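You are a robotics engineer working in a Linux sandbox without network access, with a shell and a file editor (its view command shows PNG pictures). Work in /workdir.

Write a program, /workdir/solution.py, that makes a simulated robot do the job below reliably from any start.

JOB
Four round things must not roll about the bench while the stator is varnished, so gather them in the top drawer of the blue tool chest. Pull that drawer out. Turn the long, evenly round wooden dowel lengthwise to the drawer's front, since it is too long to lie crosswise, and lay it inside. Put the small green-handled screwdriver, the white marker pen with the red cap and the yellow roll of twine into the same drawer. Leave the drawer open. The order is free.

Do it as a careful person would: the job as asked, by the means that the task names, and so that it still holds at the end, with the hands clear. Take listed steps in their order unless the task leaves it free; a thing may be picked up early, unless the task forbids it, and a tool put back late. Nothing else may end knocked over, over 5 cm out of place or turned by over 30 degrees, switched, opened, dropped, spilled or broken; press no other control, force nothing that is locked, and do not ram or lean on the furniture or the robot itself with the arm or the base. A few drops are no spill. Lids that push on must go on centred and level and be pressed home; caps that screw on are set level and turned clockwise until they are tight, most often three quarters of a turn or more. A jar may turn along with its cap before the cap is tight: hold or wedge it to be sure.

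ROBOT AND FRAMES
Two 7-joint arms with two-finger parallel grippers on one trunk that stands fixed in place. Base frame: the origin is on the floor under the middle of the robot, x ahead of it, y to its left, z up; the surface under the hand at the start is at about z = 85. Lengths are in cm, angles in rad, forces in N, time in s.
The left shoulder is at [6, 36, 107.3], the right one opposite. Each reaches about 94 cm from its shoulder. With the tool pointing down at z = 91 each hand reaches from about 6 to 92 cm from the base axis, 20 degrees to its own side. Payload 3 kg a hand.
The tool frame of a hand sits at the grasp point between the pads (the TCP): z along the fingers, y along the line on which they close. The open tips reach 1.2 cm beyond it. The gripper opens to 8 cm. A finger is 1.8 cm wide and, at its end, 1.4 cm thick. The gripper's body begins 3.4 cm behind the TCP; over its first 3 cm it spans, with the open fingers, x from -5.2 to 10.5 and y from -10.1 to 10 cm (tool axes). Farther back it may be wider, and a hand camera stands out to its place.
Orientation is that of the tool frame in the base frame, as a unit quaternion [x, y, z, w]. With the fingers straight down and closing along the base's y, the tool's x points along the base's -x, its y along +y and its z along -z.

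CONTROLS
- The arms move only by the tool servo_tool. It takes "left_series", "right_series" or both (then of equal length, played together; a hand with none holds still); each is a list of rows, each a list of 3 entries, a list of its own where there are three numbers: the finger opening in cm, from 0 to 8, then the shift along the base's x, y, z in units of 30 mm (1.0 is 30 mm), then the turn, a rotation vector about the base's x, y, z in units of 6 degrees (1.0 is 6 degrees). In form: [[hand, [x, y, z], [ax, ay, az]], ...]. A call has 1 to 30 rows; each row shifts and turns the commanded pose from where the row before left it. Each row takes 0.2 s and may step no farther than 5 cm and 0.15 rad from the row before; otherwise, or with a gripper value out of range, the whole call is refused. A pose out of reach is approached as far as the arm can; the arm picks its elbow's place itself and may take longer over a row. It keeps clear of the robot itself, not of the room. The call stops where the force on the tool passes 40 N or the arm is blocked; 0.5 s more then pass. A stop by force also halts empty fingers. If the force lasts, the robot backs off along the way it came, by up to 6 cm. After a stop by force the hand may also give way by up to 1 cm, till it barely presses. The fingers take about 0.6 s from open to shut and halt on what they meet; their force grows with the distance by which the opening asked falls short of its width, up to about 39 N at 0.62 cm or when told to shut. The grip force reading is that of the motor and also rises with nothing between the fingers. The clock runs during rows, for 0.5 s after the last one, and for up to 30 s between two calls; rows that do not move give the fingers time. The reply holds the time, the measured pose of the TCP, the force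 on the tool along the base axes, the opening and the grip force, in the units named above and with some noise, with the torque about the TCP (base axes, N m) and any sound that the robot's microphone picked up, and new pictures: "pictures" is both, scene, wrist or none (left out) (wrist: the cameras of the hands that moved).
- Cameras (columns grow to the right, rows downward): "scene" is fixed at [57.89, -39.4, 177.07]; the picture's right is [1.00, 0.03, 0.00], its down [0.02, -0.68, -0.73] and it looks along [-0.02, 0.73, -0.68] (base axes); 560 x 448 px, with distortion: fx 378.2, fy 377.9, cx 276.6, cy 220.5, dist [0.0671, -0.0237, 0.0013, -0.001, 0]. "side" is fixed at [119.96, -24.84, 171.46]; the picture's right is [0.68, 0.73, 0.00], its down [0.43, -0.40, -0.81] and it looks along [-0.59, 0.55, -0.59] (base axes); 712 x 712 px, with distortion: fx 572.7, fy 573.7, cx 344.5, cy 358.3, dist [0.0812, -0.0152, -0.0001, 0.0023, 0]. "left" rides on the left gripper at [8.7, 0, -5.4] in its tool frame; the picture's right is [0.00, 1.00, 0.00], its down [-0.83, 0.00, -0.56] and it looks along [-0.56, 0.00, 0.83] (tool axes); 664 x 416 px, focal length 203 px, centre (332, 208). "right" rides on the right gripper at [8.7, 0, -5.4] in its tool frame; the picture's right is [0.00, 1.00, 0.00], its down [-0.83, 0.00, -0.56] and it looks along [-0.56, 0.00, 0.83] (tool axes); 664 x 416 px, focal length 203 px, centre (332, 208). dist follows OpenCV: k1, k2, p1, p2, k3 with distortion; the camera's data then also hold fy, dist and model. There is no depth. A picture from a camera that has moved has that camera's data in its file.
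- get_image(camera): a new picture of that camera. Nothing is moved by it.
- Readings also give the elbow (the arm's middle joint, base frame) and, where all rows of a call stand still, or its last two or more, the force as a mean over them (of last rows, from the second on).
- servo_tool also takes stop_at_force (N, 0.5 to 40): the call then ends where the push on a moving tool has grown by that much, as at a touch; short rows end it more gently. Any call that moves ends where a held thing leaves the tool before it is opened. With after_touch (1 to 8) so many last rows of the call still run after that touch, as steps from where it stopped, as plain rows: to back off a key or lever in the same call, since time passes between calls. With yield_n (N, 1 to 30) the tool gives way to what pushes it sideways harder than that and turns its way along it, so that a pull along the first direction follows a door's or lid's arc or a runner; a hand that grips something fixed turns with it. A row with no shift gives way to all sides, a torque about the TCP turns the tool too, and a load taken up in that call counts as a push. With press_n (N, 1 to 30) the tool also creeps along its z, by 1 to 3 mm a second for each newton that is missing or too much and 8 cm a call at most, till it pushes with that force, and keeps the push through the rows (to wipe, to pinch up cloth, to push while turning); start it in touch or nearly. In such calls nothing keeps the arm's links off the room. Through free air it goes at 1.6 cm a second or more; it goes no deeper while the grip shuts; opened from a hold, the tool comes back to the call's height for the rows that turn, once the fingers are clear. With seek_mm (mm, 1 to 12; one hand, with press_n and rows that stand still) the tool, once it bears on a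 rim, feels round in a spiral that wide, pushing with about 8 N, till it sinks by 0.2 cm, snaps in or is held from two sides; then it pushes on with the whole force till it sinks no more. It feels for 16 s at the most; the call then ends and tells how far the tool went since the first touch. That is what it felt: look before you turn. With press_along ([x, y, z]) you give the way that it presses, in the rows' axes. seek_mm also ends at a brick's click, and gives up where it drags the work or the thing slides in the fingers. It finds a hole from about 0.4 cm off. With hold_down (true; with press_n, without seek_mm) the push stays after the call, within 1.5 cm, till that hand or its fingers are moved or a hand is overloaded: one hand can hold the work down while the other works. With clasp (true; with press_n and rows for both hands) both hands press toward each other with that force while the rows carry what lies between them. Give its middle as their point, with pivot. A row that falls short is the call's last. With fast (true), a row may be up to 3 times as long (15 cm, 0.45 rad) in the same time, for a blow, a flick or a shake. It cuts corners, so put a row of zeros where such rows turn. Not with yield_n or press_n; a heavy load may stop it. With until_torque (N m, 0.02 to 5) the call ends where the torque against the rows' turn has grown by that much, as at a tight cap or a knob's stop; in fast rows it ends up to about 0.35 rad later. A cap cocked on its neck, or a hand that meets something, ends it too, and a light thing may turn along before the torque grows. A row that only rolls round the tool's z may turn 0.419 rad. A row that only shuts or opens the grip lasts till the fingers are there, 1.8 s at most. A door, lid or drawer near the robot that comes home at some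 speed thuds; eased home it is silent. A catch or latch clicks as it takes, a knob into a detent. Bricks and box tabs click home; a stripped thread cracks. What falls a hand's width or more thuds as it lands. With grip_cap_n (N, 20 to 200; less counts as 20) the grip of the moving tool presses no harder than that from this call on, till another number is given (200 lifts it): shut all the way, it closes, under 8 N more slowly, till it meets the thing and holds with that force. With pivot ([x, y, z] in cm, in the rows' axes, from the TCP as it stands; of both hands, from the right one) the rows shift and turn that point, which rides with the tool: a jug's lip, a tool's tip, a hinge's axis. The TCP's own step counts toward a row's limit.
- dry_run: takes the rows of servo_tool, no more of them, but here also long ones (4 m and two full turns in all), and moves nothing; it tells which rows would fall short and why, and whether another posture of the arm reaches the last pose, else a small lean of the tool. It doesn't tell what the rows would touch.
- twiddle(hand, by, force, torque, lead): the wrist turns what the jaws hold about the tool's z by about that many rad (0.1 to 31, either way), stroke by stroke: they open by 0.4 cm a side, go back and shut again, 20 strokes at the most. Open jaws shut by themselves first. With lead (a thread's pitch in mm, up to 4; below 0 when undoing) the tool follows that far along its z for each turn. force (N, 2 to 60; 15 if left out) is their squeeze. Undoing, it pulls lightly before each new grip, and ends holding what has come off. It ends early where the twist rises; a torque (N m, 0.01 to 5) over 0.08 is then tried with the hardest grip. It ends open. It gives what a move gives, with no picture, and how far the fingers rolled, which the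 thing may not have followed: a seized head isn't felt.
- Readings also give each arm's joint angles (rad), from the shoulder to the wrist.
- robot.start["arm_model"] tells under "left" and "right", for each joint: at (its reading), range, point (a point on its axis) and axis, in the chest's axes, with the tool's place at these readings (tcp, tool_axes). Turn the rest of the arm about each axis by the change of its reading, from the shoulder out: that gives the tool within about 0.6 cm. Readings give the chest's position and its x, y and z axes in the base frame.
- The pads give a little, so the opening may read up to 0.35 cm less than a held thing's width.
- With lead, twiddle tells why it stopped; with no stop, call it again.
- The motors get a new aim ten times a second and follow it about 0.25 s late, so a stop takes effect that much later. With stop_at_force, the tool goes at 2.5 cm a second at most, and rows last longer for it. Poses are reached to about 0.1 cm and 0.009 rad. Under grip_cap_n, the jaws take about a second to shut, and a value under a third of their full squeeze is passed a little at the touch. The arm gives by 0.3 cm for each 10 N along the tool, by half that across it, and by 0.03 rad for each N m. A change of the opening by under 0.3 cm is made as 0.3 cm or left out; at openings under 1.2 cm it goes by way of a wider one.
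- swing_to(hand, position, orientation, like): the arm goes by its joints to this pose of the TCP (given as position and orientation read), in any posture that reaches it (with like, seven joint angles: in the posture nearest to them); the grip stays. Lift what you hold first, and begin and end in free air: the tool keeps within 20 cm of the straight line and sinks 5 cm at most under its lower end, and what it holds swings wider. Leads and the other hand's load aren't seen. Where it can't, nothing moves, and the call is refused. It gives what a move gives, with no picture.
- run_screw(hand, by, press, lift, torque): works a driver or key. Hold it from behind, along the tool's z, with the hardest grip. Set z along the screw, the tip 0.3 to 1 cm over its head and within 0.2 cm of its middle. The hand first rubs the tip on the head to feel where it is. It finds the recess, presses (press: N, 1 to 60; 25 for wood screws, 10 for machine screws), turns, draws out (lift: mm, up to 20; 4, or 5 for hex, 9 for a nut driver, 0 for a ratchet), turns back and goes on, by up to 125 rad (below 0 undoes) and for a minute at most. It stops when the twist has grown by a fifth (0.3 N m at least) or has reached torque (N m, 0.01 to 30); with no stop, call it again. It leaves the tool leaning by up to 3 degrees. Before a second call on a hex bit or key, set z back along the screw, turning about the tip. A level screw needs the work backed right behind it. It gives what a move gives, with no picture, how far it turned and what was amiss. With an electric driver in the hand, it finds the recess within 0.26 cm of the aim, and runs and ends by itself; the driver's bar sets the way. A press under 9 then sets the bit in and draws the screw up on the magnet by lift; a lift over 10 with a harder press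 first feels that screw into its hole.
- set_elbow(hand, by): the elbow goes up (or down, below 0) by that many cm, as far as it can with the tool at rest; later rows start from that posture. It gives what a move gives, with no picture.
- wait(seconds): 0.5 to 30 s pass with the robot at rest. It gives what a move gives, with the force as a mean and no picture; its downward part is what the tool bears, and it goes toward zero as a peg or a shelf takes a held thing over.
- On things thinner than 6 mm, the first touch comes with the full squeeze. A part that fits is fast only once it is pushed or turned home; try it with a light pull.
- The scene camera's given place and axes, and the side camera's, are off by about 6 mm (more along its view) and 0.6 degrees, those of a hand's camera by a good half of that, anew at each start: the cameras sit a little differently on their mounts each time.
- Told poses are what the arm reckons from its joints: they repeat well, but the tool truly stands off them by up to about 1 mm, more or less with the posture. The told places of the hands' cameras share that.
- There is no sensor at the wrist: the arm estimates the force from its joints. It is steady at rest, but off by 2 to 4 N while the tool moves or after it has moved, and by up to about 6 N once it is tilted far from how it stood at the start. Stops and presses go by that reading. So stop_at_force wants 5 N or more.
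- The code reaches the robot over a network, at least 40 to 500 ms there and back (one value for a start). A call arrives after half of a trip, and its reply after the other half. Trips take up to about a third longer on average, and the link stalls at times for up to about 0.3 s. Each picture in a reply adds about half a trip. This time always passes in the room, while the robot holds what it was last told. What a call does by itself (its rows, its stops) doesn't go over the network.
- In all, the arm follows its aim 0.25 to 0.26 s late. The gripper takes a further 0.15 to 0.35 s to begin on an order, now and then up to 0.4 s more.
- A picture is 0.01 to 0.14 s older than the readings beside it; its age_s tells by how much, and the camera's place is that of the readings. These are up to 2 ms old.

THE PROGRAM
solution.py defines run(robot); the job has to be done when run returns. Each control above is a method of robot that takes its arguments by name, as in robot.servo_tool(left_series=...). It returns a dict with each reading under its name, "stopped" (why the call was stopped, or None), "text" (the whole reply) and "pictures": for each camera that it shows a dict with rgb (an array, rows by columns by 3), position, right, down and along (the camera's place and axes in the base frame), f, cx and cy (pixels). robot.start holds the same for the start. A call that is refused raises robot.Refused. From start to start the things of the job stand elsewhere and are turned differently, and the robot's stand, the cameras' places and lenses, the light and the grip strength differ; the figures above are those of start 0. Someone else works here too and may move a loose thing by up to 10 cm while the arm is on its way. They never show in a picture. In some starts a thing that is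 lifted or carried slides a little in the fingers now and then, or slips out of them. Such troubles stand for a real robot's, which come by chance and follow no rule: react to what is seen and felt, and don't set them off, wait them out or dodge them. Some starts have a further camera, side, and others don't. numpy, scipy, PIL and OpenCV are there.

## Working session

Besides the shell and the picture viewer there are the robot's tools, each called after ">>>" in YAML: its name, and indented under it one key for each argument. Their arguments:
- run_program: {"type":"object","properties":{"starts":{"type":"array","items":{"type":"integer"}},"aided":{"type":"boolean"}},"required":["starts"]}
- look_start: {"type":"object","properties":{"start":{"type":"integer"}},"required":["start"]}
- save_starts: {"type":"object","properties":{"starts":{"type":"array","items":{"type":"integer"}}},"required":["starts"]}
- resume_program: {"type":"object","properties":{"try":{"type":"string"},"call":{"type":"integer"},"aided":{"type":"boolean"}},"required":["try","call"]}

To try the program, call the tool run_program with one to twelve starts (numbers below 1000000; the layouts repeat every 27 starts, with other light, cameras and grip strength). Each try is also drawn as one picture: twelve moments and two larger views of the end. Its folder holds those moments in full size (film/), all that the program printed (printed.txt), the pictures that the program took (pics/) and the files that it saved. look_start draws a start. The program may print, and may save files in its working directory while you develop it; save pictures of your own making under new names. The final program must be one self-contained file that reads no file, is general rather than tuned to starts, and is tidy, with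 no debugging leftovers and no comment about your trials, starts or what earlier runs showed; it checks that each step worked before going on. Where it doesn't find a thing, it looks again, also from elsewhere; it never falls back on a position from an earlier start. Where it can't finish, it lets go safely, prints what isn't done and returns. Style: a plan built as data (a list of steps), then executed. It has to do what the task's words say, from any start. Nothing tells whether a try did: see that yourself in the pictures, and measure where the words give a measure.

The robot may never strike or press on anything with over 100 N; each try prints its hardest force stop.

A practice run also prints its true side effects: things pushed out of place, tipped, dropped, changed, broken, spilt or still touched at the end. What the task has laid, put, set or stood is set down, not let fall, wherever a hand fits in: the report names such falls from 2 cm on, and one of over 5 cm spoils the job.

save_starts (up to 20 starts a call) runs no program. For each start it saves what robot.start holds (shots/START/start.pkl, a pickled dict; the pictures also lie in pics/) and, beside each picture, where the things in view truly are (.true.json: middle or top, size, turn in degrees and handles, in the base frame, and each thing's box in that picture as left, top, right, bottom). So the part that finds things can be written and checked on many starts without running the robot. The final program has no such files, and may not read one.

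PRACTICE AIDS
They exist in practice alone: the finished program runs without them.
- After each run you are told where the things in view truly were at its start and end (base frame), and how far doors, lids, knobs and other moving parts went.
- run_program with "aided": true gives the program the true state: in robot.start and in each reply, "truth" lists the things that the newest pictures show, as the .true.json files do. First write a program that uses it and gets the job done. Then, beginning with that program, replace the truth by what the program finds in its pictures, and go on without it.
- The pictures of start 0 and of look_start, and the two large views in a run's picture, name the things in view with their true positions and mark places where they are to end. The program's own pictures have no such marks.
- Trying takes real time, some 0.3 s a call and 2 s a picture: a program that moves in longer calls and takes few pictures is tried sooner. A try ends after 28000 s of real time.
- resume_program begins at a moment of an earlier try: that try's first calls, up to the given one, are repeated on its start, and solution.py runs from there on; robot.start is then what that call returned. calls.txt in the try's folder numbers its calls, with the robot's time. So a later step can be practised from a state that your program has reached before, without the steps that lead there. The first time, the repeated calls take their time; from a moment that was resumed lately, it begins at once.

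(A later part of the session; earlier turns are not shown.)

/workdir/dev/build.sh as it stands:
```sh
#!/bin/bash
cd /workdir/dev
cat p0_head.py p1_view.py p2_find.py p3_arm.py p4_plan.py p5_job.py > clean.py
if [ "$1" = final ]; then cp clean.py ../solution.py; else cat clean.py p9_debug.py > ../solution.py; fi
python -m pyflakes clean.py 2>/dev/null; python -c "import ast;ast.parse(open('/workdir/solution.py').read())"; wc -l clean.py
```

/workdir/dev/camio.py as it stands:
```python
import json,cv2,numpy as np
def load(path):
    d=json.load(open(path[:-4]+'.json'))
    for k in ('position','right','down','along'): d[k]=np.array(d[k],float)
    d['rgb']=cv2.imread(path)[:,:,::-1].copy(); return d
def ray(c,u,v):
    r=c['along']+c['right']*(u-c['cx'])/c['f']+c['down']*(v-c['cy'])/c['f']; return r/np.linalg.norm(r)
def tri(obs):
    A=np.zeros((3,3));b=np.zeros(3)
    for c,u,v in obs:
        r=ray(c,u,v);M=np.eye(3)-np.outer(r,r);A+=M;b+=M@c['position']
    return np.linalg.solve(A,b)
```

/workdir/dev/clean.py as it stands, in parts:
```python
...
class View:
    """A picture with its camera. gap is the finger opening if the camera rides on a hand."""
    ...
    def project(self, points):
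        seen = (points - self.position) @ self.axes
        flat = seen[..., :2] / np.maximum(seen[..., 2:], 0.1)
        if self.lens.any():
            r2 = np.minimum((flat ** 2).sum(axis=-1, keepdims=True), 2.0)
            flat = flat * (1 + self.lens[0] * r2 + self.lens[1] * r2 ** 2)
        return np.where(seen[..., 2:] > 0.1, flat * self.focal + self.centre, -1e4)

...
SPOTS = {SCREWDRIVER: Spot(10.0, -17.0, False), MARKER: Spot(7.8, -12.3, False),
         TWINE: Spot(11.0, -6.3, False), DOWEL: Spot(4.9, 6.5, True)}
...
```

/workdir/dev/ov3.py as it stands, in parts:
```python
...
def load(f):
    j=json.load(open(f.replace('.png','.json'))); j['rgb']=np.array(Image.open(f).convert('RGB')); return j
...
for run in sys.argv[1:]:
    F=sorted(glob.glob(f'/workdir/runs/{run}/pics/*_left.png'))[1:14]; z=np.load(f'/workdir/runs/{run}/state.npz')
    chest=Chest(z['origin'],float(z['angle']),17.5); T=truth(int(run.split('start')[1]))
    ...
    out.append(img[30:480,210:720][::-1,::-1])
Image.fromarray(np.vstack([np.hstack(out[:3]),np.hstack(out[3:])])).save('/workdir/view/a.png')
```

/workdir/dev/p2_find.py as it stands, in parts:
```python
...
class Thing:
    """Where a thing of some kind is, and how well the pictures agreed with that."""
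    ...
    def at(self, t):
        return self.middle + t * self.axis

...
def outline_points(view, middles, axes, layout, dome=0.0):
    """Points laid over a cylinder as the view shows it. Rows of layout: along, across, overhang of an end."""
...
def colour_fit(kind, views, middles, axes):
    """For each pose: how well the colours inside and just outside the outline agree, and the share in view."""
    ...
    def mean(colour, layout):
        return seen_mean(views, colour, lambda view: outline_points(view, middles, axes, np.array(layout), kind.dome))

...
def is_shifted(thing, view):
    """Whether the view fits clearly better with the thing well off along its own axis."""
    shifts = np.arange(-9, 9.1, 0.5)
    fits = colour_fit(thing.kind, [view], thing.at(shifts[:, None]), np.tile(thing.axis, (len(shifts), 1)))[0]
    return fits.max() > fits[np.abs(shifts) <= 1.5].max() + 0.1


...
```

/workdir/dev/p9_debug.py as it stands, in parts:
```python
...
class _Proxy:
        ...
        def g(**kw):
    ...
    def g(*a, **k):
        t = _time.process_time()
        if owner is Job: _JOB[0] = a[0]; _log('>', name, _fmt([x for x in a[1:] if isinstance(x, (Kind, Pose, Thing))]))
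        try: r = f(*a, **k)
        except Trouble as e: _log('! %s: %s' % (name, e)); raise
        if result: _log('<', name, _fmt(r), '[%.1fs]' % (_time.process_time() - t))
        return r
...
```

>>> run_program:
  starts: [4995,4997,5000,5002,5007,5010,5013,5016,5019,5021]
  aided: true

```text
start 4995: the program ran to its end; ended at 460 s after 181 calls; force stops 0; side effects: none; picture: runs/017_start4995/film.png
truly, at the start (base frame, cm): top tool chest drawer middle [74.9, 68.2, 108.0], slid to 0.0 (shut 0.0, open 17.5); wooden dowel middle [63.3, 31.5, 86.3], turned 58.0 degrees; small screwdriver middle [55.9, 2.7, 86.1], turned -179.0 degrees; marker pen middle [41.4, 26.7, 85.9], turned -136.0 degrees; lacing twine roll middle [66.9, 26.9, 87.7], turned -116.0 degrees; varnish tin middle [49.9, -4.4, 91.5], turned -90.0 degrees
truly, at the end (base frame, cm): top tool chest drawer middle [65.8, 53.3, 108.0], slid to 17.5 (shut 0.0, open 17.5); wooden dowel middle [71.2, 50.5, 108.3], turned -31.0 degrees; top tool chest drawer inside top [68.7, 58.1, 107.0], turned -31.0 degrees; small screwdriver middle [54.2, 66.9, 108.0], turned 59.0 degrees; marker pen middle [57.7, 62.3, 107.9], turned 59.0 degrees; lacing twine roll middle [64.7, 61.5, 109.7], turned 149.0 degrees
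truly, parts that move: top tool chest drawer slides from 0 (shut) to 175 (open) mm: 0 at the start, 0 to 175 on the way, 175 at the end; second tool chest drawer slides from 0 (shut) to 175 (open) mm: 0 at the start, 0 to 0 on the way, 0 at the end; varnish brush bristles turns from -40 (shut) to 40 (open) degrees: 0.1 at the start, 0.1 to 0.1 on the way, 0.1 at the end; diagonal pliers handle turns from 0 (shut) to 32 (open) degrees: 0 at the start, 0 to 0 on the way, 0 at the end; third tool chest drawer slides from 0 (shut) to 175 (open) mm: 0 at the start, 0 to 0 on the way, 0 at the end; bottom tool chest drawer slides from 0 (shut) to 175 (open) mm: 0 at the start, 0 to 0 on the way, 0 at the end; black steel box lid turns from 0 (shut) to 110 (open) degrees: -0 at the start, -0 to -0 on the way, -0 at the end
Trouble: the fingers did not get the marker pen where they were meant to

start 4997: the program ran to its end; ended at 451 s after 192 calls; force stops 0; side effects: none; picture: runs/017_start4997/film.png
truly, at the start (base frame, cm): top tool chest drawer middle [74.8, 68.2, 108.0], slid to 0.0 (shut 0.0, open 17.5); wooden dowel middle [63.2, 31.5, 86.3], turned 58.0 degrees; small screwdriver middle [46.7, 11.7, 86.1], turned 30.0 degrees; marker pen middle [45.0, 30.1, 85.9], turned 180.0 degrees; lacing twine roll middle [66.9, 26.9, 87.7], turned -116.0 degrees
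truly, at the end (base frame, cm): top tool chest drawer middle [65.8, 53.3, 108.0], slid to 17.5 (shut 0.0, open 17.5); wooden dowel middle [71.4, 50.6, 108.3], turned 149.0 degrees; top tool chest drawer inside top [68.7, 58.1, 107.0], turned -31.0 degrees; small screwdriver middle [54.5, 66.8, 108.0], turned 59.0 degrees; marker pen middle [57.7, 62.7, 107.9], turned 59.0 degrees; lacing twine roll middle [64.7, 61.8, 109.7], turned -32.0 degrees
truly, parts that move: top tool chest drawer slides from 0 (shut) to 175 (open) mm: 0 at the start, 0 to 175 on the way, 175 at the end; second tool chest drawer slides from 0 (shut) to 175 (open) mm: 0 at the start, 0 to 0 on the way, 0 at the end; diagonal pliers handle turns from 0 (shut) to 32 (open) degrees: 0 at the start, 0 to 0 on the way, 0 at the end; third tool chest drawer slides from 0 (shut) to 175 (open) mm: 0 at the start, 0 to 0 on the way, 0 at the end; bottom tool chest drawer slides from 0 (shut) to 175 (open) mm: 0 at the start, 0 to 0 on the way, 0 at the end; black steel box lid turns from 0 (shut) to 110 (open) degrees: -0 at the start, -0 to -0 on the way, -0 at the end
Trouble: the fingers did not get the marker pen where they were meant to

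start 5000: the program ran to its end; ended at 485 s after 209 calls; force stops 0; side effects: none; picture: runs/017_start5000/film.png
truly, at the start (base frame, cm): top tool chest drawer middle [69.9, 68.2, 108.0], slid to 0.0 (shut 0.0, open 17.5); wooden dowel middle [58.3, 31.5, 86.3], turned 58.0 degrees; small screwdriver middle [52.2, 7.3, 86.1], turned 0.0 degrees; marker pen middle [40.4, 16.1, 85.9], turned -160.0 degrees; lacing twine roll middle [61.9, 26.9, 87.7], turned -116.0 degrees
truly, at the end (base frame, cm): top tool chest drawer middle [60.8, 53.3, 108.0], slid to 17.5 (shut 0.0, open 17.5); wooden dowel middle [66.2, 50.4, 108.3], turned -32.0 degrees; top tool chest drawer inside top [63.7, 58.1, 107.0], turned -31.0 degrees; small screwdriver middle [49.4, 66.8, 108.0], turned 59.0 degrees; marker pen middle [52.4, 62.4, 107.8], turned -121.0 degrees; lacing twine roll middle [59.0, 61.9, 109.7], turned -32.0 degrees
truly, parts that move: top tool chest drawer slides from 0 (shut) to 175 (open) mm: 0 at the start, 0 to 175 on the way, 175 at the end; second tool chest drawer slides from 0 (shut) to 175 (open) mm: 0 at the start, 0 to 0 on the way, 0 at the end; third tool chest drawer slides from 0 (shut) to 175 (open) mm: 0 at the start, 0 to 0 on the way, 0 at the end; diagonal pliers handle turns from 0 (shut) to 32 (open) degrees: 0 at the start, 0 to 0 on the way, 0 at the end; varnish brush bristles turns from -40 (shut) to 40 (open) degrees: 0.1 at the start, 0.1 to 0.1 on the way, 0.1 at the end; bottom tool chest drawer slides from 0 (shut) to 175 (open) mm: 0 at the start, 0 to 0 on the way, 0 at the end; black steel box lid turns from 0 (shut) to 110 (open) degrees: -0 at the start, -0 to -0 on the way, -0 at the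 end
Trouble: the fingers did not get the marker pen where they were meant to
Trouble: the left arm was stopped: stopped in row 6 (left hand): the held thing left the tool; the commanded pose is now the measured one

start 5002: the program ran to its end; ended at 499 s after 214 calls; force stops 0; side effects: none; picture: runs/017_start5002/film.png
truly, at the start (base frame, cm): top tool chest drawer middle [69.8, 68.2, 108.0], slid to 0.0 (shut 0.0, open 17.5); wooden dowel middle [58.2, 31.5, 86.3], turned 58.0 degrees; small screwdriver middle [54.1, 9.4, 86.1], turned 92.0 degrees; marker pen middle [38.4, 13.7, 85.9], turned 109.0 degrees; lacing twine roll middle [61.9, 26.9, 87.7], turned -116.0 degrees
truly, at the end (base frame, cm): top tool chest drawer middle [60.8, 53.3, 108.0], slid to 17.5 (shut 0.0, open 17.5); wooden dowel middle [66.3, 50.4, 108.3], turned 149.0 degrees; top tool chest drawer inside top [63.7, 58.1, 107.0], turned -31.0 degrees; small screwdriver middle [49.6, 66.6, 108.0], turned 58.0 degrees; marker pen middle [52.2, 62.3, 107.8], turned -121.0 degrees; lacing twine roll middle [59.6, 61.4, 109.7], turned -31.0 degrees
truly, parts that move: top tool chest drawer slides from 0 (shut) to 175 (open) mm: 0 at the start, 0 to 175 on the way, 175 at the end; second tool chest drawer slides from 0 (shut) to 175 (open) mm: 0 at the start, 0 to 0 on the way, 0 at the end; third tool chest drawer slides from 0 (shut) to 175 (open) mm: 0 at the start, 0 to 0 on the way, 0 at the end; diagonal pliers handle turns from 0 (shut) to 32 (open) degrees: 0 at the start, 0 to 0 on the way, 0 at the end; varnish brush bristles turns from -40 (shut) to 40 (open) degrees: 0.1 at the start, 0.1 to 0.1 on the way, 0.1 at the end; bottom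 tool chest drawer slides from 0 (shut) to 175 (open) mm: 0 at the start, 0 to 0 on the way, 0 at the end; black steel box lid turns from 0 (shut) to 110 (open) degrees: -0 at the start, -0 to -0 on the way, -0 at the end
Trouble: the fingers did not get the screwdriver where they were meant to
Trouble: the fingers did not get the marker pen where they were meant to
Trouble: the marker pen is no longer where it was seen

start 5007: the program ran to its end; ended at 416 s after 179 calls; force stops 0; side effects: none; picture: runs/017_start5007/film.png
truly, at the start (base frame, cm): top tool chest drawer middle [69.8, 68.2, 108.0], slid to 0.0 (shut 0.0, open 17.5); wooden dowel middle [58.2, 31.5, 86.3], turned 58.0 degrees; small screwdriver middle [53.6, 6.2, 86.1], turned -180.0 degrees; marker pen middle [36.6, 26.7, 85.9], turned 139.0 degrees; lacing twine roll middle [61.9, 26.9, 87.7], turned -116.0 degrees; varnish tin middle [44.9, -4.3, 91.5], turned -90.0 degrees; second tool chest drawer middle [69.8, 68.2, 102.4], slid to 0.0 (shut 0.0, open 17.5)
truly, at the end (base frame, cm): top tool chest drawer middle [60.8, 53.3, 108.0], slid to 17.5 (shut 0.0, open 17.5); wooden dowel middle [66.4, 50.6, 108.3], turned 149.0 degrees; top tool chest drawer inside top [63.7, 58.1, 107.0], turned -31.0 degrees; small screwdriver middle [49.2, 67.4, 108.0], turned 59.0 degrees; marker pen middle [52.0, 62.5, 107.9], turned -121.0 degrees; lacing twine roll middle [59.7, 61.8, 109.7], turned -31.0 degrees
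truly, parts that move: top tool chest drawer slides from 0 (shut) to 175 (open) mm: 0 at the start, 0 to 175 on the way, 175 at the end; second tool chest drawer slides from 0 (shut) to 175 (open) mm: 0 at the start, 0 to 0 on the way, 0 at the end; third tool chest drawer slides from 0 (shut) to 175 (open) mm: 0 at the start, 0 to 0 on the way, 0 at the end; diagonal pliers handle turns from 0 (shut) to 32 (open) degrees: 0 at the start, 0 to 0 on the way, 0 at the end; varnish brush bristles turns from -40 (shut) to 40 (open) degrees: 0.1 at the start, 0.1 to 0.1 on the way, 0.1 at the end; bottom tool chest drawer slides from 0 (shut) to 175 (open) mm: 0 at the start, 0 to 0 on the way, 0 at the end; black steel box lid turns from 0 (shut) to 110 (open) degrees: -0 at the start, -0 to -0 on the way, -0 at the end
Trouble: the fingers did not get the marker pen where they were meant to

start 5010: the program ran to its end; ended at 541 s after 202 calls; force stops 0; side effects: none; picture: runs/017_start5010/film.png
truly, at the start (base frame, cm): top tool chest drawer middle [74.8, 68.2, 108.0], slid to 0.0 (shut 0.0, open 17.5); wooden dowel middle [63.2, 31.5, 86.3], turned 58.0 degrees; small screwdriver middle [51.7, 10.0, 86.1], turned 60.0 degrees; marker pen middle [42.2, 28.1, 85.9], turned 36.0 degrees; lacing twine roll middle [66.9, 26.9, 87.7], turned -116.0 degrees
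truly, at the end (base frame, cm): top tool chest drawer middle [65.8, 53.3, 108.0], slid to 17.5 (shut 0.0, open 17.5); wooden dowel middle [71.4, 50.0, 108.3], turned 149.0 degrees; top tool chest drawer inside top [68.7, 58.1, 107.0], turned -31.0 degrees; small screwdriver middle [54.6, 66.1, 108.0], turned 59.0 degrees; marker pen middle [57.8, 61.9, 107.9], turned 59.0 degrees; lacing twine roll middle [64.9, 61.0, 109.7], turned -31.0 degrees
truly, parts that move: top tool chest drawer slides from 0 (shut) to 175 (open) mm: 0 at the start, 0 to 175 on the way, 175 at the end; second tool chest drawer slides from 0 (shut) to 175 (open) mm: 0 at the start, 0 to 0 on the way, 0 at the end; diagonal pliers handle turns from 0 (shut) to 32 (open) degrees: 0 at the start, 0 to 0 on the way, 0 at the end; third tool chest drawer slides from 0 (shut) to 175 (open) mm: 0 at the start, 0 to 0 on the way, 0 at the end; bottom tool chest drawer slides from 0 (shut) to 175 (open) mm: 0 at the start, 0 to 0 on the way, 0 at the end; black steel box lid turns from 0 (shut) to 110 (open) degrees: -0 at the start, -0 to -0 on the way, -0 at the end
Trouble: the fingers did not get the marker pen where they were meant to

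start 5013: the program ran to its end; ended at 492 s after 180 calls; force stops 0; side effects: none; picture: runs/017_start5013/film.png
truly, at the start (base frame, cm): top tool chest drawer middle [69.8, 73.2, 108.0], slid to 0.0 (shut 0.0, open 17.5); wooden dowel middle [58.2, 36.5, 86.3], turned 58.0 degrees; small screwdriver middle [48.1, 13.8, 86.1], turned 176.0 degrees; marker pen middle [36.6, 32.5, 85.9], turned -170.0 degrees; lacing twine roll middle [61.9, 31.9, 87.7], turned -116.0 degrees
truly, at the end (base frame, cm): top tool chest drawer middle [60.8, 58.3, 108.0], slid to 17.49 (shut 0.0, open 17.5); wooden dowel middle [66.4, 55.5, 108.3], turned -32.0 degrees; top tool chest drawer inside top [63.7, 63.1, 107.0], turned -31.0 degrees; small screwdriver middle [49.7, 71.6, 108.0], turned 59.0 degrees; marker pen middle [53.1, 67.1, 107.9], turned 59.0 degrees; lacing twine roll middle [60.2, 66.3, 109.7], turned -31.0 degrees
truly, parts that move: top tool chest drawer slides from 0 (shut) to 175 (open) mm: 0 at the start, 0 to 175 on the way, 174.9 at the end; second tool chest drawer slides from 0 (shut) to 175 (open) mm: 0 at the start, 0 to 0 on the way, 0 at the end; diagonal pliers handle turns from 0 (shut) to 32 (open) degrees: 0 at the start, 0 to 0 on the way, 0 at the end; varnish brush bristles turns from -40 (shut) to 40 (open) degrees: 0.1 at the start, 0.1 to 0.1 on the way, 0.1 at the end; third tool chest drawer slides from 0 (shut) to 175 (open) mm: 0 at the start, 0 to 0 on the way, 0 at the end; bottom tool chest drawer slides from 0 (shut) to 175 (open) mm: 0 at the start, 0 to 0 on the way, 0 at the end; black steel box lid turns from 0 (shut) to 110 (open) degrees: -0 at the start, -0 to -0 on the way, -0 at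 the end
Trouble: the fingers did not get the marker pen where they were meant to

start 5016: the program ran to its end; ended at 524 s after 203 calls; force stops 0; side effects: none; picture: runs/017_start5016/film.png
truly, at the start (base frame, cm): top tool chest drawer middle [84.9, 58.2, 108.0], slid to 0.0 (shut 0.0, open 17.5); wooden dowel middle [73.2, 21.5, 86.3], turned 58.0 degrees; small screwdriver middle [58.7, -3.3, 86.1], turned 154.0 degrees; marker pen middle [56.7, 10.8, 85.9], turned 75.0 degrees; lacing twine roll middle [76.9, 16.9, 87.7], turned -116.0 degrees
truly, at the end (base frame, cm): top tool chest drawer middle [75.8, 43.2, 108.0], slid to 17.5 (shut 0.0, open 17.5); wooden dowel middle [78.5, 41.9, 108.3], turned -32.0 degrees; top tool chest drawer inside top [78.7, 48.1, 107.0], turned -31.0 degrees; small screwdriver middle [64.7, 56.5, 108.0], turned 58.0 degrees; marker pen middle [67.5, 52.1, 107.9], turned -121.0 degrees; lacing twine roll middle [74.9, 51.3, 109.7], turned -31.0 degrees
truly, parts that move: top tool chest drawer slides from 0 (shut) to 175 (open) mm: 0 at the start, 0 to 175 on the way, 175 at the end; second tool chest drawer slides from 0 (shut) to 175 (open) mm: 0 at the start, 0 to 0 on the way, 0 at the end; third tool chest drawer slides from 0 (shut) to 175 (open) mm: 0 at the start, 0 to 0 on the way, 0 at the end; bottom tool chest drawer slides from 0 (shut) to 175 (open) mm: 0 at the start, 0 to 0 on the way, 0 at the end; diagonal pliers handle turns from 0 (shut) to 32 (open) degrees: 0 at the start, 0 to 0 on the way, 0 at the end; black steel box lid turns from 0 (shut) to 110 (open) degrees: -0 at the start, -0 to -0 on the way, -0 at the end
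Trouble: the fingers did not get the marker pen where they were meant to

start 5019: the program ran to its end; ended at 562 s after 213 calls; force stops 0; side effects: none; picture: runs/017_start5019/film.png
truly, at the start (base frame, cm): top tool chest drawer middle [84.8, 58.2, 108.0], slid to 0.0 (shut 0.0, open 17.5); wooden dowel middle [73.2, 21.5, 86.3], turned 58.0 degrees; small screwdriver middle [47.5, -20.4, 86.1], turned 96.0 degrees; marker pen middle [52.2, 5.9, 85.9], turned -24.0 degrees; lacing twine roll middle [76.9, 16.9, 87.7], turned -116.0 degrees; varnish tin middle [59.9, -14.3, 91.5], turned -90.0 degrees
truly, at the end (base frame, cm): top tool chest drawer middle [75.8, 43.3, 108.0], slid to 17.5 (shut 0.0, open 17.5); wooden dowel middle [78.8, 42.0, 108.3], turned 149.0 degrees; top tool chest drawer inside top [78.7, 48.1, 107.0], turned -31.0 degrees; small screwdriver middle [65.0, 56.6, 108.0], turned 59.0 degrees; marker pen middle [67.7, 51.9, 108.0], turned 58.0 degrees; lacing twine roll middle [75.0, 51.1, 109.7], turned -31.0 degrees
truly, parts that move: top tool chest drawer slides from 0 (shut) to 175 (open) mm: 0 at the start, 0 to 175 on the way, 175 at the end; second tool chest drawer slides from 0 (shut) to 175 (open) mm: 0 at the start, 0 to 0 on the way, 0 at the end; third tool chest drawer slides from 0 (shut) to 175 (open) mm: 0 at the start, 0 to 0 on the way, 0 at the end; bottom tool chest drawer slides from 0 (shut) to 175 (open) mm: 0 at the start, 0 to 0 on the way, 0 at the end; varnish brush bristles turns from -40 (shut) to 40 (open) degrees: 0.1 at the start, 0.1 to 0.1 on the way, 0.1 at the end; diagonal pliers handle turns from 0 (shut) to 32 (open) degrees: 0 at the start, 0 to 0 on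 the way, 0 at the end; black steel box lid turns from 0 (shut) to 110 (open) degrees: -0 at the start, -0 to -0 on the way, -0 at the end
Trouble: the marker pen is no longer where it was seen
Trouble: the fingers met something beside the marker pen

start 5021: the program ran to its end; ended at 429 s after 179 calls; force stops 0; side effects: none; picture: runs/017_start5021/film.png
truly, at the start (base frame, cm): top tool chest drawer middle [69.8, 73.2, 108.0], slid to 0.0 (shut 0.0, open 17.5); wooden dowel middle [58.2, 36.5, 86.3], turned 58.0 degrees; small screwdriver middle [41.3, 13.4, 86.1], turned -29.0 degrees; marker pen middle [35.9, 26.3, 85.9], turned -155.0 degrees; lacing twine roll middle [61.9, 31.9, 87.7], turned -116.0 degrees
truly, at the end (base frame, cm): top tool chest drawer middle [60.8, 58.3, 108.0], slid to 17.5 (shut 0.0, open 17.5); wooden dowel middle [66.2, 55.4, 108.3], turned 149.0 degrees; top tool chest drawer inside top [63.7, 63.1, 107.0], turned -31.0 degrees; small screwdriver middle [49.2, 71.7, 108.0], turned 59.0 degrees; marker pen middle [52.6, 67.4, 107.9], turned 59.0 degrees; lacing twine roll middle [59.5, 66.3, 109.7], turned -31.0 degrees
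truly, parts that move: top tool chest drawer slides from 0 (shut) to 175 (open) mm: 0 at the start, 0 to 175 on the way, 175 at the end; second tool chest drawer slides from 0 (shut) to 175 (open) mm: 0 at the start, 0 to 0 on the way, 0 at the end; diagonal pliers handle turns from 0 (shut) to 32 (open) degrees: 0 at the start, 0 to 0 on the way, 0 at the end; varnish brush bristles turns from -40 (shut) to 40 (open) degrees: 0.1 at the start, 0.1 to 0.1 on the way, 0.1 at the end; third tool chest drawer slides from 0 (shut) to 175 (open) mm: 0 at the start, 0 to 0 on the way, 0 at the end; bottom tool chest drawer slides from 0 (shut) to 175 (open) mm: 0 at the start, 0 to 0 on the way, 0 at the end; black steel box lid turns from 0 (shut) to 110 (open) degrees: -0 at the start, -0 to -0 on the way, -0 at the end
Trouble: the fingers did not get the marker pen where they were meant to
```

```bash
cd /workdir/runs; grep -H is_shifted 017_*/log.txt | sed -E 's/017_start//; s/\/log.txt:< is_shifted//; s/\[[^]]*\] yaw[-0-9]+ f[0-9.]+//' | sort -k4,4 -s | cut -c1-140; grep -h 'TRUE moved marker' 017_start{5000,5002,5019}/log.txt
```

```text
4995 True k27 marker  err(-5.2 0.2 0.0 -0) 23 22 18 10 12 17 16 12 14 0 14 26 28 40 46 26 33 14 16
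4995 False k30 marker  err(-0.1 0.1 0.0 -1) 15 12 12 14 8 4 4 24 31 60 34 24 21 13 8 2 3 -0 -1
4997 True k30 marker  err(-5.2 0.1 0.0 -1) 2 3 1 -1 2 3 1 1 1 -10 8 21 27 43 53 30 37 21 15
4997 False k33 marker  err(-0.2 0.2 0.0 -0) 3 7 6 9 15 -3 11 27 35 59 53 42 38 28 22 15 1 1 0
5000 True k30 marker  err(-5.1 0.0 0.0 -0) -3 1 -3 -7 -1 -8 3 4 5 -2 13 23 31 42 49 33 34 16 13
5000 False k33 marker  err(-0.1 0.1 0.0 -0) 12 9 8 11 14 -1 2 15 30 56 47 33 30 14 9 7 1 -3 -3
5000 False k38 marker  err(-0.1 -0.1 0.1 0) 3 1 3 2 6 16 37 43 44 60 28 22 13 6 1 1 3 12 11
5002 True k33 marker  err(5.0 0.0 0.0 -0) 45 47 53 45 52 36 32 23 16 11 4 3 5 6 3 4 4 6 6
5002 False k38 marker  err(0.0 0.2 0.0 -0) 20 22 10 11 10 18 33 41 42 56 30 24 15 7 -0 -0 2 7 9
5007 True k27 marker  err(-5.1 0.1 0.0 -1) 23 21 15 12 23 16 12 11 9 12 27 44 44 51 69 46 33 29 28
5007 False k30 marker  err(-0.0 0.1 0.0 -0) 31 31 16 20 14 32 42 45 46 56 29 22 13 6 0 3 5 8 11
5010 True k31 marker  err(-5.2 0.3 0.0 -1) 1 1 -3 -6 -13 -10 2 4 7 -4 17 26 32 43 51 30 35 13 15
5010 False k34 marker  err(-0.2 0.2 0.0 -0) 11 7 9 15 11 9 9 21 39 68 46 42 34 19 8 3 2 5 5
5013 True k27 marker  err(5.0 -0.0 0.0 0) 42 40 44 46 57 42 34 25 18 8 0 -0 9 3 3 3 2 4 -1
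5013 False k30 marker  err(-0.0 0.1 0.0 -0) 25 23 -2 -5 0 -8 4 10 23 51 59 51 35 35 30 22 17 13 10
5016 True k31 marker  err(-5.2 0.1 0.0 -0) 1 1 -2 -5 -3 -1 2 4 5 -4 13 23 25 41 48 28 31 9 12
5016 False k34 marker  err(-0.2 0.1 0.0 -0) 0 1 -6 -7 9 23 30 37 42 52 24 19 14 8 1 5 6 12 16
5019 False k34 marker  err(0.1 -0.0 -0.1 1) 18 11 12 14 12 4 5 16 29 60 41 36 29 18 9 7 -5 0 -1
5019 False k37 marker  err(0.0 0.1 -0.1 -0) 17 10 11 13 15 1 2 14 28 58 44 32 29 16 10 4 3 -1 -1
5021 True k27 marker  err(-5.2 0.1 0.0 -1) 10 11 10 8 16 13 18 17 16 1 18 29 41 49 58 37 38 19 20
5021 False k30 marker  err(-0.3 0.0 0.0 -0) 16 11 10 12 11 0 3 13 27 57 41 39 35 24 15 5 5 -1 -0
4995 False k36 roll o  err(0.2 0.1 0.0 -1) 11 5 11 17 25 28 29 45 36 54 53 52 38 35 24 15 8 3 -0
4997 False k39 roll o  err(0.2 -0.0 0.0 0) -2 1 9 12 22 29 33 35 46 47 40 39 34 30 28 23 14 15 16
5000 False k44 roll o  err(0.0 -0.0 0.0 0) -4 -0 -1 8 15 26 40 46 52 47 48 53 41 39 35 25 20 19 12
5002 False k44 roll o  err(0.2 -0.1 0.0 -1) -6 0 1 6 16 27 28 47 47 41 43 38 35 29 25 23 15 12 14
5007 False k36 roll o  err(0.1 0.0 0.0 1) -1 1 -2 3 14 32 26 40 47 50 44 43 39 32 31 27 27 25 25
5010 False k40 roll o  err(0.1 0.1 0.0 -0) -5 1 5 10 17 33 35 48 53 55 44 39 35 31 23 24 17 11 12
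5013 False k36 roll o  err(0.1 0.0 0.0 0) 15 19 24 30 34 38 44 52 59 65 56 52 39 29 20 12 6 -2 2
5016 False k40 roll o  err(0.2 0.0 0.0 0) -5 -1 2 9 14 26 30 40 52 47 44 37 32 26 18 18 10 5 7
5019 False k43 roll o  err(0.2 0.1 0.0 0) -0 -1 5 13 16 29 35 48 57 60 52 48 38 37 35 25 25 21 24
5021 False k36 roll o  err(0.3 0.1 0.0 0) -0 5 5 15 22 31 41 48 60 64 63 56 52 41 36 33 26 24 19
4995 False k21 screwd  err(-0.2 -0.0 -0.0 -0) 1 -8 1 10 17 24 29 31 35 66 37 4 7 7 -5 -1 -1 3 1
4997 False k21 screwd  err(0.6 0.0 -0.0 1) 0 -11 7 15 21 23 15 12 18 39 8 11 11 3 2 3 5 4 1
4997 False k24 screwd  err(0.0 -0.1 0.0 0) 1 -6 -1 9 15 21 29 22 18 44 34 11 9 11 6 -0 3 5 0
5000 False k21 screwd  err(0.2 -0.0 0.0 -0) 1 -5 -2 11 17 25 27 29 27 62 38 19 16 4 5 5 2 0 -6
5000 False k24 screwd  err(-0.1 0.0 0.0 -0) 1 -1 -2 11 18 23 25 30 27 65 44 12 19 4 6 3 4 0 -5
5002 True k21 screwd  err(-0.1 0.1 -0.0 0) -1 -1 -1 -0 1 -11 -3 -10 1 13 24 24 39 26 14 6 -1 -1 -6
5002 False k24 screwd  err(-1.1 0.2 0.0 1) -7 -5 -9 -9 -2 8 16 10 17 42 64 41 26 16 15 7 4 -1 -2
5002 False k27 screwd  err(-0.1 0.1 0.0 1) -9 -2 -2 0 8 13 22 17 24 67 45 27 17 12 6 4 -0 -3 0
5007 False k21 screwd  err(-0.3 -0.0 -0.0 0) 1 -4 1 10 16 21 26 29 25 42 49 5 12 6 3 -0 1 -3 3
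5010 False k21 screwd  err(-0.2 0.2 -0.0 1) -1 -0 1 3 7 4 -8 -1 9 22 29 31 36 28 13 7 -1 -1 -5
5010 False k25 screwd  err(0.0 -0.1 0.0 -0) 1 -11 9 14 20 27 32 24 22 50 32 7 -3 6 2 -3 -1 2 -1
5013 False k21 screwd  err(-0.0 0.0 -0.0 0) 1 -8 4 12 21 19 19 26 23 38 23 5 19 8 3 2 2 1 -4
5016 False k21 screwd  err(-0.1 0.0 -0.0 1) 0 0 0 0 0 -6 16 19 57 58 41 29 27 13 10 6 4 -6 5
5016 False k25 screwd  err(-0.1 0.0 0.0 1) 1 -1 -1 9 15 20 24 32 30 65 43 8 10 10 9 1 4 0 -5
5019 False k21 screwd  err(-0.3 -0.1 -0.0 0) -0 -1 -2 10 12 12 13 32 36 34 42 26 23 15 9 5 6 7 -2
5019 False k24 screwd  err(-0.1 -0.1 0.0 -0) 1 -5 5 6 17 27 31 31 22 43 34 -1 -9 -17 -4 -3 -0 0 5
5021 False k21 screwd  err(0.1 0.1 -0.0 0) 1 -6 5 5 17 27 28 23 16 36 30 -3 -10 -0 -4 -5 -0 1 3
4995 False k42 wooden  err(0.2 0.1 0.1 0) 67 61 56 65 52 59 56 57 57 56 57 58 56 55 55 52 51 51 47
4997 False k45 wooden  err(0.1 0.1 0.1 0) 26 29 29 32 33 34 35 43 36 37 36 37 35 38 37 36 43 34 34
5000 False k50 wooden  err(-0.0 0.0 0.1 0) 56 55 49 50 49 50 50 54 56 46 51 52 52 48 48 48 47 46 46
5002 False k50 wooden  err(0.0 -0.1 0.1 -0) 45 44 46 46 47 49 49 49 50 49 49 50 50 52 48 47 45 43 46
5007 False k42 wooden  err(0.1 0.0 0.1 -0) 50 50 51 50 49 52 52 51 53 52 51 51 51 51 49 49 45 49 52
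5010 False k46 wooden  err(-0.2 0.1 0.1 -0) 49 47 49 50 49 51 56 50 50 53 53 47 59 53 51 50 49 50 52
5013 False k42 wooden  err(-0.1 0.0 0.1 -0) 59 53 45 49 50 46 48 56 50 48 50 55 48 49 48 47 48 48 46
5016 False k46 wooden  err(-0.1 -0.0 0.1 0) 57 55 51 53 55 58 54 55 55 54 55 61 54 54 55 53 53 53 52
5019 False k49 wooden  err(0.1 0.1 0.1 -0) 51 51 50 47 49 50 48 50 56 50 49 49 52 48 47 47 45 45 44
5021 False k42 wooden  err(0.1 0.1 0.1 -0) 36 38 39 40 41 44 42 42 43 44 40 50 47 43 44 45 45 49 50
  TRUE moved marker pen [40.4 16.1 85.9] -> [41.8 13.1 85.8] -164.0
  TRUE moved marker pen [38.5 13.7 85.9] -> [43.4 17.3 85.8] 105.0
  TRUE moved marker pen [52.2  5.9 85.9] -> [52.4 -1.4 85.9] -34.0
  TRUE moved marker pen [52.4 -1.4 85.9] -> [52.8 -2.9 86. ] -43.0
```

```bash
cd /workdir/dev && cat > t16.py <<'E'
from lib import *
tiles=[]
for run,k in (('017_start5002',21),('017_start5010',21),('017_start5019',21),('017_start4995',42),('017_start4995',27),('017_start4995',30)):
    d='/workdir/runs/'+run; G={g['k']:g for g in pickle.load(open(d+'/grips.pkl','rb'))}; g=G[k]
    F=sorted(glob.glob(d+'/pics/*_left.png')); v=View(camio.load(F[k]),g['gap'],g['err'])
    kind={x.name:x for x in SPOTS}[g['name']]; th=Thing(kind,g['middle'],g['axis'])
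    im=v.rgb.copy(); im[v.open_view==0]//=2
    for lo,hi,r,c in kind.parts:
        lay=np.array([(t,s*r,0) for t in np.arange(lo,hi,0.4) for s in (-1,1)])
        for p in v.project(outline_points(v,th.middle[None],th.axis[None],lay)[0]): cv2.circle(im,(int(p[0]),int(p[1])),1,(0,255,255),-1)
    cv2.putText(im,f'{run} k{k}',(5,20),0,0.7,(255,255,0),2); tiles.append(cv2.resize(im,None,fx=.65,fy=.65,interpolation=cv2.INTER_AREA))
cv2.imwrite('/workdir/view/a.png',np.vstack([np.hstack(tiles[:3]),np.hstack(tiles[3:])])[...,::-1])
E
python t16.py; grep -h '< grasp' ../runs/017_start{5002,5010,5019}/log.txt | head -30 | cut -c1-70 | grep -v 'p0 r0 k0'
```

```text
< grasp Grasp(t-4.5 way1 p-15 r0 k0 play3.0 run7) [3.2s]
< grasp Grasp(t-7.5 way1 p0 r0 k-35 play3.0 run7) [2.6s]
< grasp Grasp(t-4.5 way1 p-15 r0 k0 play3.0 run7) [4.9s]
< grasp Grasp(t-7.5 way-1 p15 r0 k18 play3.0 run7) [2.9s]
< grasp Grasp(t0.3 way-1 p0 r0 k-18 play3.0 run7) [1.4s]
```

View /workdir/view/a.png

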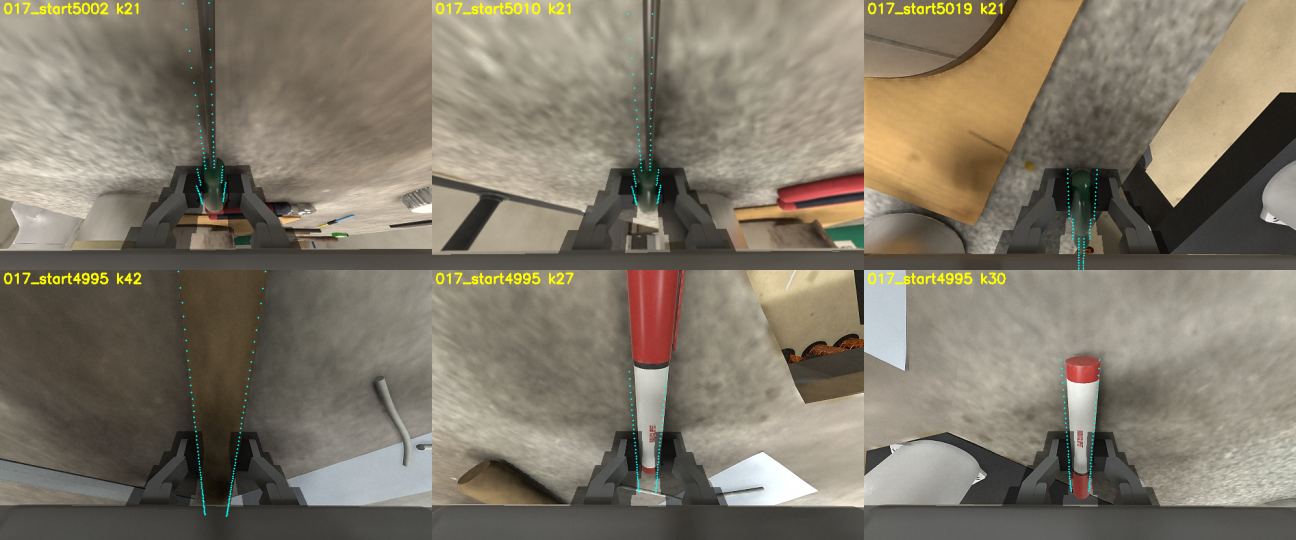

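```bash
cd /workdir/dev && cat > t17.py <<'E'
from lib import *
import collections
R=collections.defaultdict(list)
for d in sorted(glob.glob('/workdir/runs/'+sys.argv[1]+'*')):
    F=sorted(glob.glob(d+'/pics/*_left.png'))
    for g in pickle.load(open(d+'/grips.pkl','rb')):
        v=View(camio.load(F[g['k']]),g['gap'],g['err']); kind={x.name:x for x in SPOTS}[g['name']]; th=Thing(kind,g['middle'],g['axis'])
        off=(th.middle-np.array(g['true']['centre']))@th.axis
        th=replace(th,middle=th.at(-off)) if abs(off)>3 else th
        S=np.arange(-16,16.1,0.5)
        fits=colour_fit(kind,[v],th.at(S[:,None]),np.tile(th.axis,(len(S),1)))[0]
        for s in (0,-3,3,-4,4,-5,5,-6.5,6.5):
            R[kind.name,abs(s)].append(fits[np.abs(S-s)<=9].max()-fits[np.abs(S-s)<=1.5].max())
for k,v in sorted(R.items()): print(k,len(v),np.percentile(v,[0,10,50,90,100]),'>0.2: %.2f'%np.mean(np.array(v)>0.2),'>0.17: %.2f'%np.mean(np.array(v)>0.17))
E
python t17.py 017
```

```text
('marker pen', 0) 21 [0.   0.   0.   0.   0.02] >0.2: 0.00 >0.17: 0.00
('marker pen', 3) 42 [0.   0.08 0.17 0.36 0.47] >0.2: 0.45 >0.17: 0.50
('marker pen', 4) 42 [0.01 0.16 0.26 0.45 0.56] >0.2: 0.62 >0.17: 0.86
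('marker pen', 5) 42 [0.08 0.24 0.35 0.5  0.6 ] >0.2: 0.93 >0.17: 0.95
('marker pen', 6.5) 42 [0.15 0.32 0.43 0.51 0.61] >0.2: 0.98 >0.17: 0.98
('roll of twine', 0) 10 [0. 0. 0. 0. 0.] >0.2: 0.00 >0.17: 0.00
('roll of twine', 3) 20 [0.   0.02 0.08 0.11 0.13] >0.2: 0.00 >0.17: 0.00
('roll of twine', 4) 20 [0.09 0.1  0.15 0.21 0.26] >0.2: 0.15 >0.17: 0.30
('roll of twine', 5) 20 [0.1  0.15 0.21 0.26 0.27] >0.2: 0.70 >0.17: 0.80
('roll of twine', 6.5) 20 [0.18 0.22 0.31 0.42 0.45] >0.2: 0.90 >0.17: 1.00
('screwdriver', 0) 17 [0.   0.   0.   0.01 0.14] >0.2: 0.00 >0.17: 0.00
('screwdriver', 3) 34 [0.   0.13 0.28 0.44 0.56] >0.2: 0.71 >0.17: 0.79
('screwdriver', 4) 34 [0.   0.17 0.34 0.49 0.58] >0.2: 0.74 >0.17: 0.85
('screwdriver', 5) 34 [0.04 0.17 0.39 0.54 0.59] >0.2: 0.82 >0.17: 0.88
('screwdriver', 6.5) 34 [0.18 0.24 0.48 0.59 0.66] >0.2: 0.94 >0.17: 1.00
('wooden dowel', 0) 10 [0.   0.   0.06 0.08 0.09] >0.2: 0.00 >0.17: 0.00
('wooden dowel', 3) 20 [0.   0.   0.03 0.07 0.14] >0.2: 0.00 >0.17: 0.00
('wooden dowel', 4) 20 [0.   0.   0.04 0.1  0.14] >0.2: 0.00 >0.17: 0.00
('wooden dowel', 5) 20 [0.02 0.03 0.07 0.11 0.17] >0.2: 0.00 >0.17: 0.00
('wooden dowel', 6.5) 20 [0.05 0.06 0.08 0.11 0.18] >0.2: 0.00 >0.17: 0.05
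```

```bash
cd /workdir/dev && sed -i 's/fits\[np.abs(shifts) <= 1.5\].max() + 0.1$/fits[np.abs(shifts) <= 1.5].max() + 0.2/' p2_find.py && ./build.sh final && diff final_v1.py ../solution.py; awk 'length>120{print FNR": "length}' ../solution.py; grep -n -i -E 'open\(|truth|debug|inject|pickle|imwrite' ../solution.py; cp ../solution.py final_v2.py; python -c "
import random
random.seed(5); L=list(range(27)); random.shuffle(L); print([27*random.randrange(300,36000)+l for l in L])"
```

```text
1514 clean.py
648a649,655
> def is_shifted(thing, view):
>     """Whether the view fits clearly better with the thing well off along its own axis."""
>     shifts = np.arange(-9, 9.1, 0.5)
>     fits = colour_fit(thing.kind, [view], thing.at(shifts[:, None]), np.tile(thing.axis, (len(shifts), 1)))[0]
>     return fits.max() > fits[np.abs(shifts) <= 1.5].max() + 0.2
> 
> 
901c908
<         """Return to the pose and the posture of the start, which has the elbow up."""
---
>         """Return to the home pose, in its own posture with the elbow up."""
1387c1394
<         if not grasp.fits(kind, arm.gap):
---
>         if not grasp.fits(kind, arm.gap) or is_shifted(grasp.straightened(thing), arm.look()):
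1389c1396
<             raise Trouble(f"the fingers missed the {kind.name}")
---
>             raise Trouble(f"the fingers did not get the {kind.name} where they were meant to")
[697196, 290503, 135382, 253650, 795213, 232294, 242108, 11256, 17514, 378727, 389373, 301566, 302687, 520008, 563106, 360023, 962227, 370447, 329549, 356454, 686194, 536807, 46273, 647201, 742280, 301760, 265915]
```

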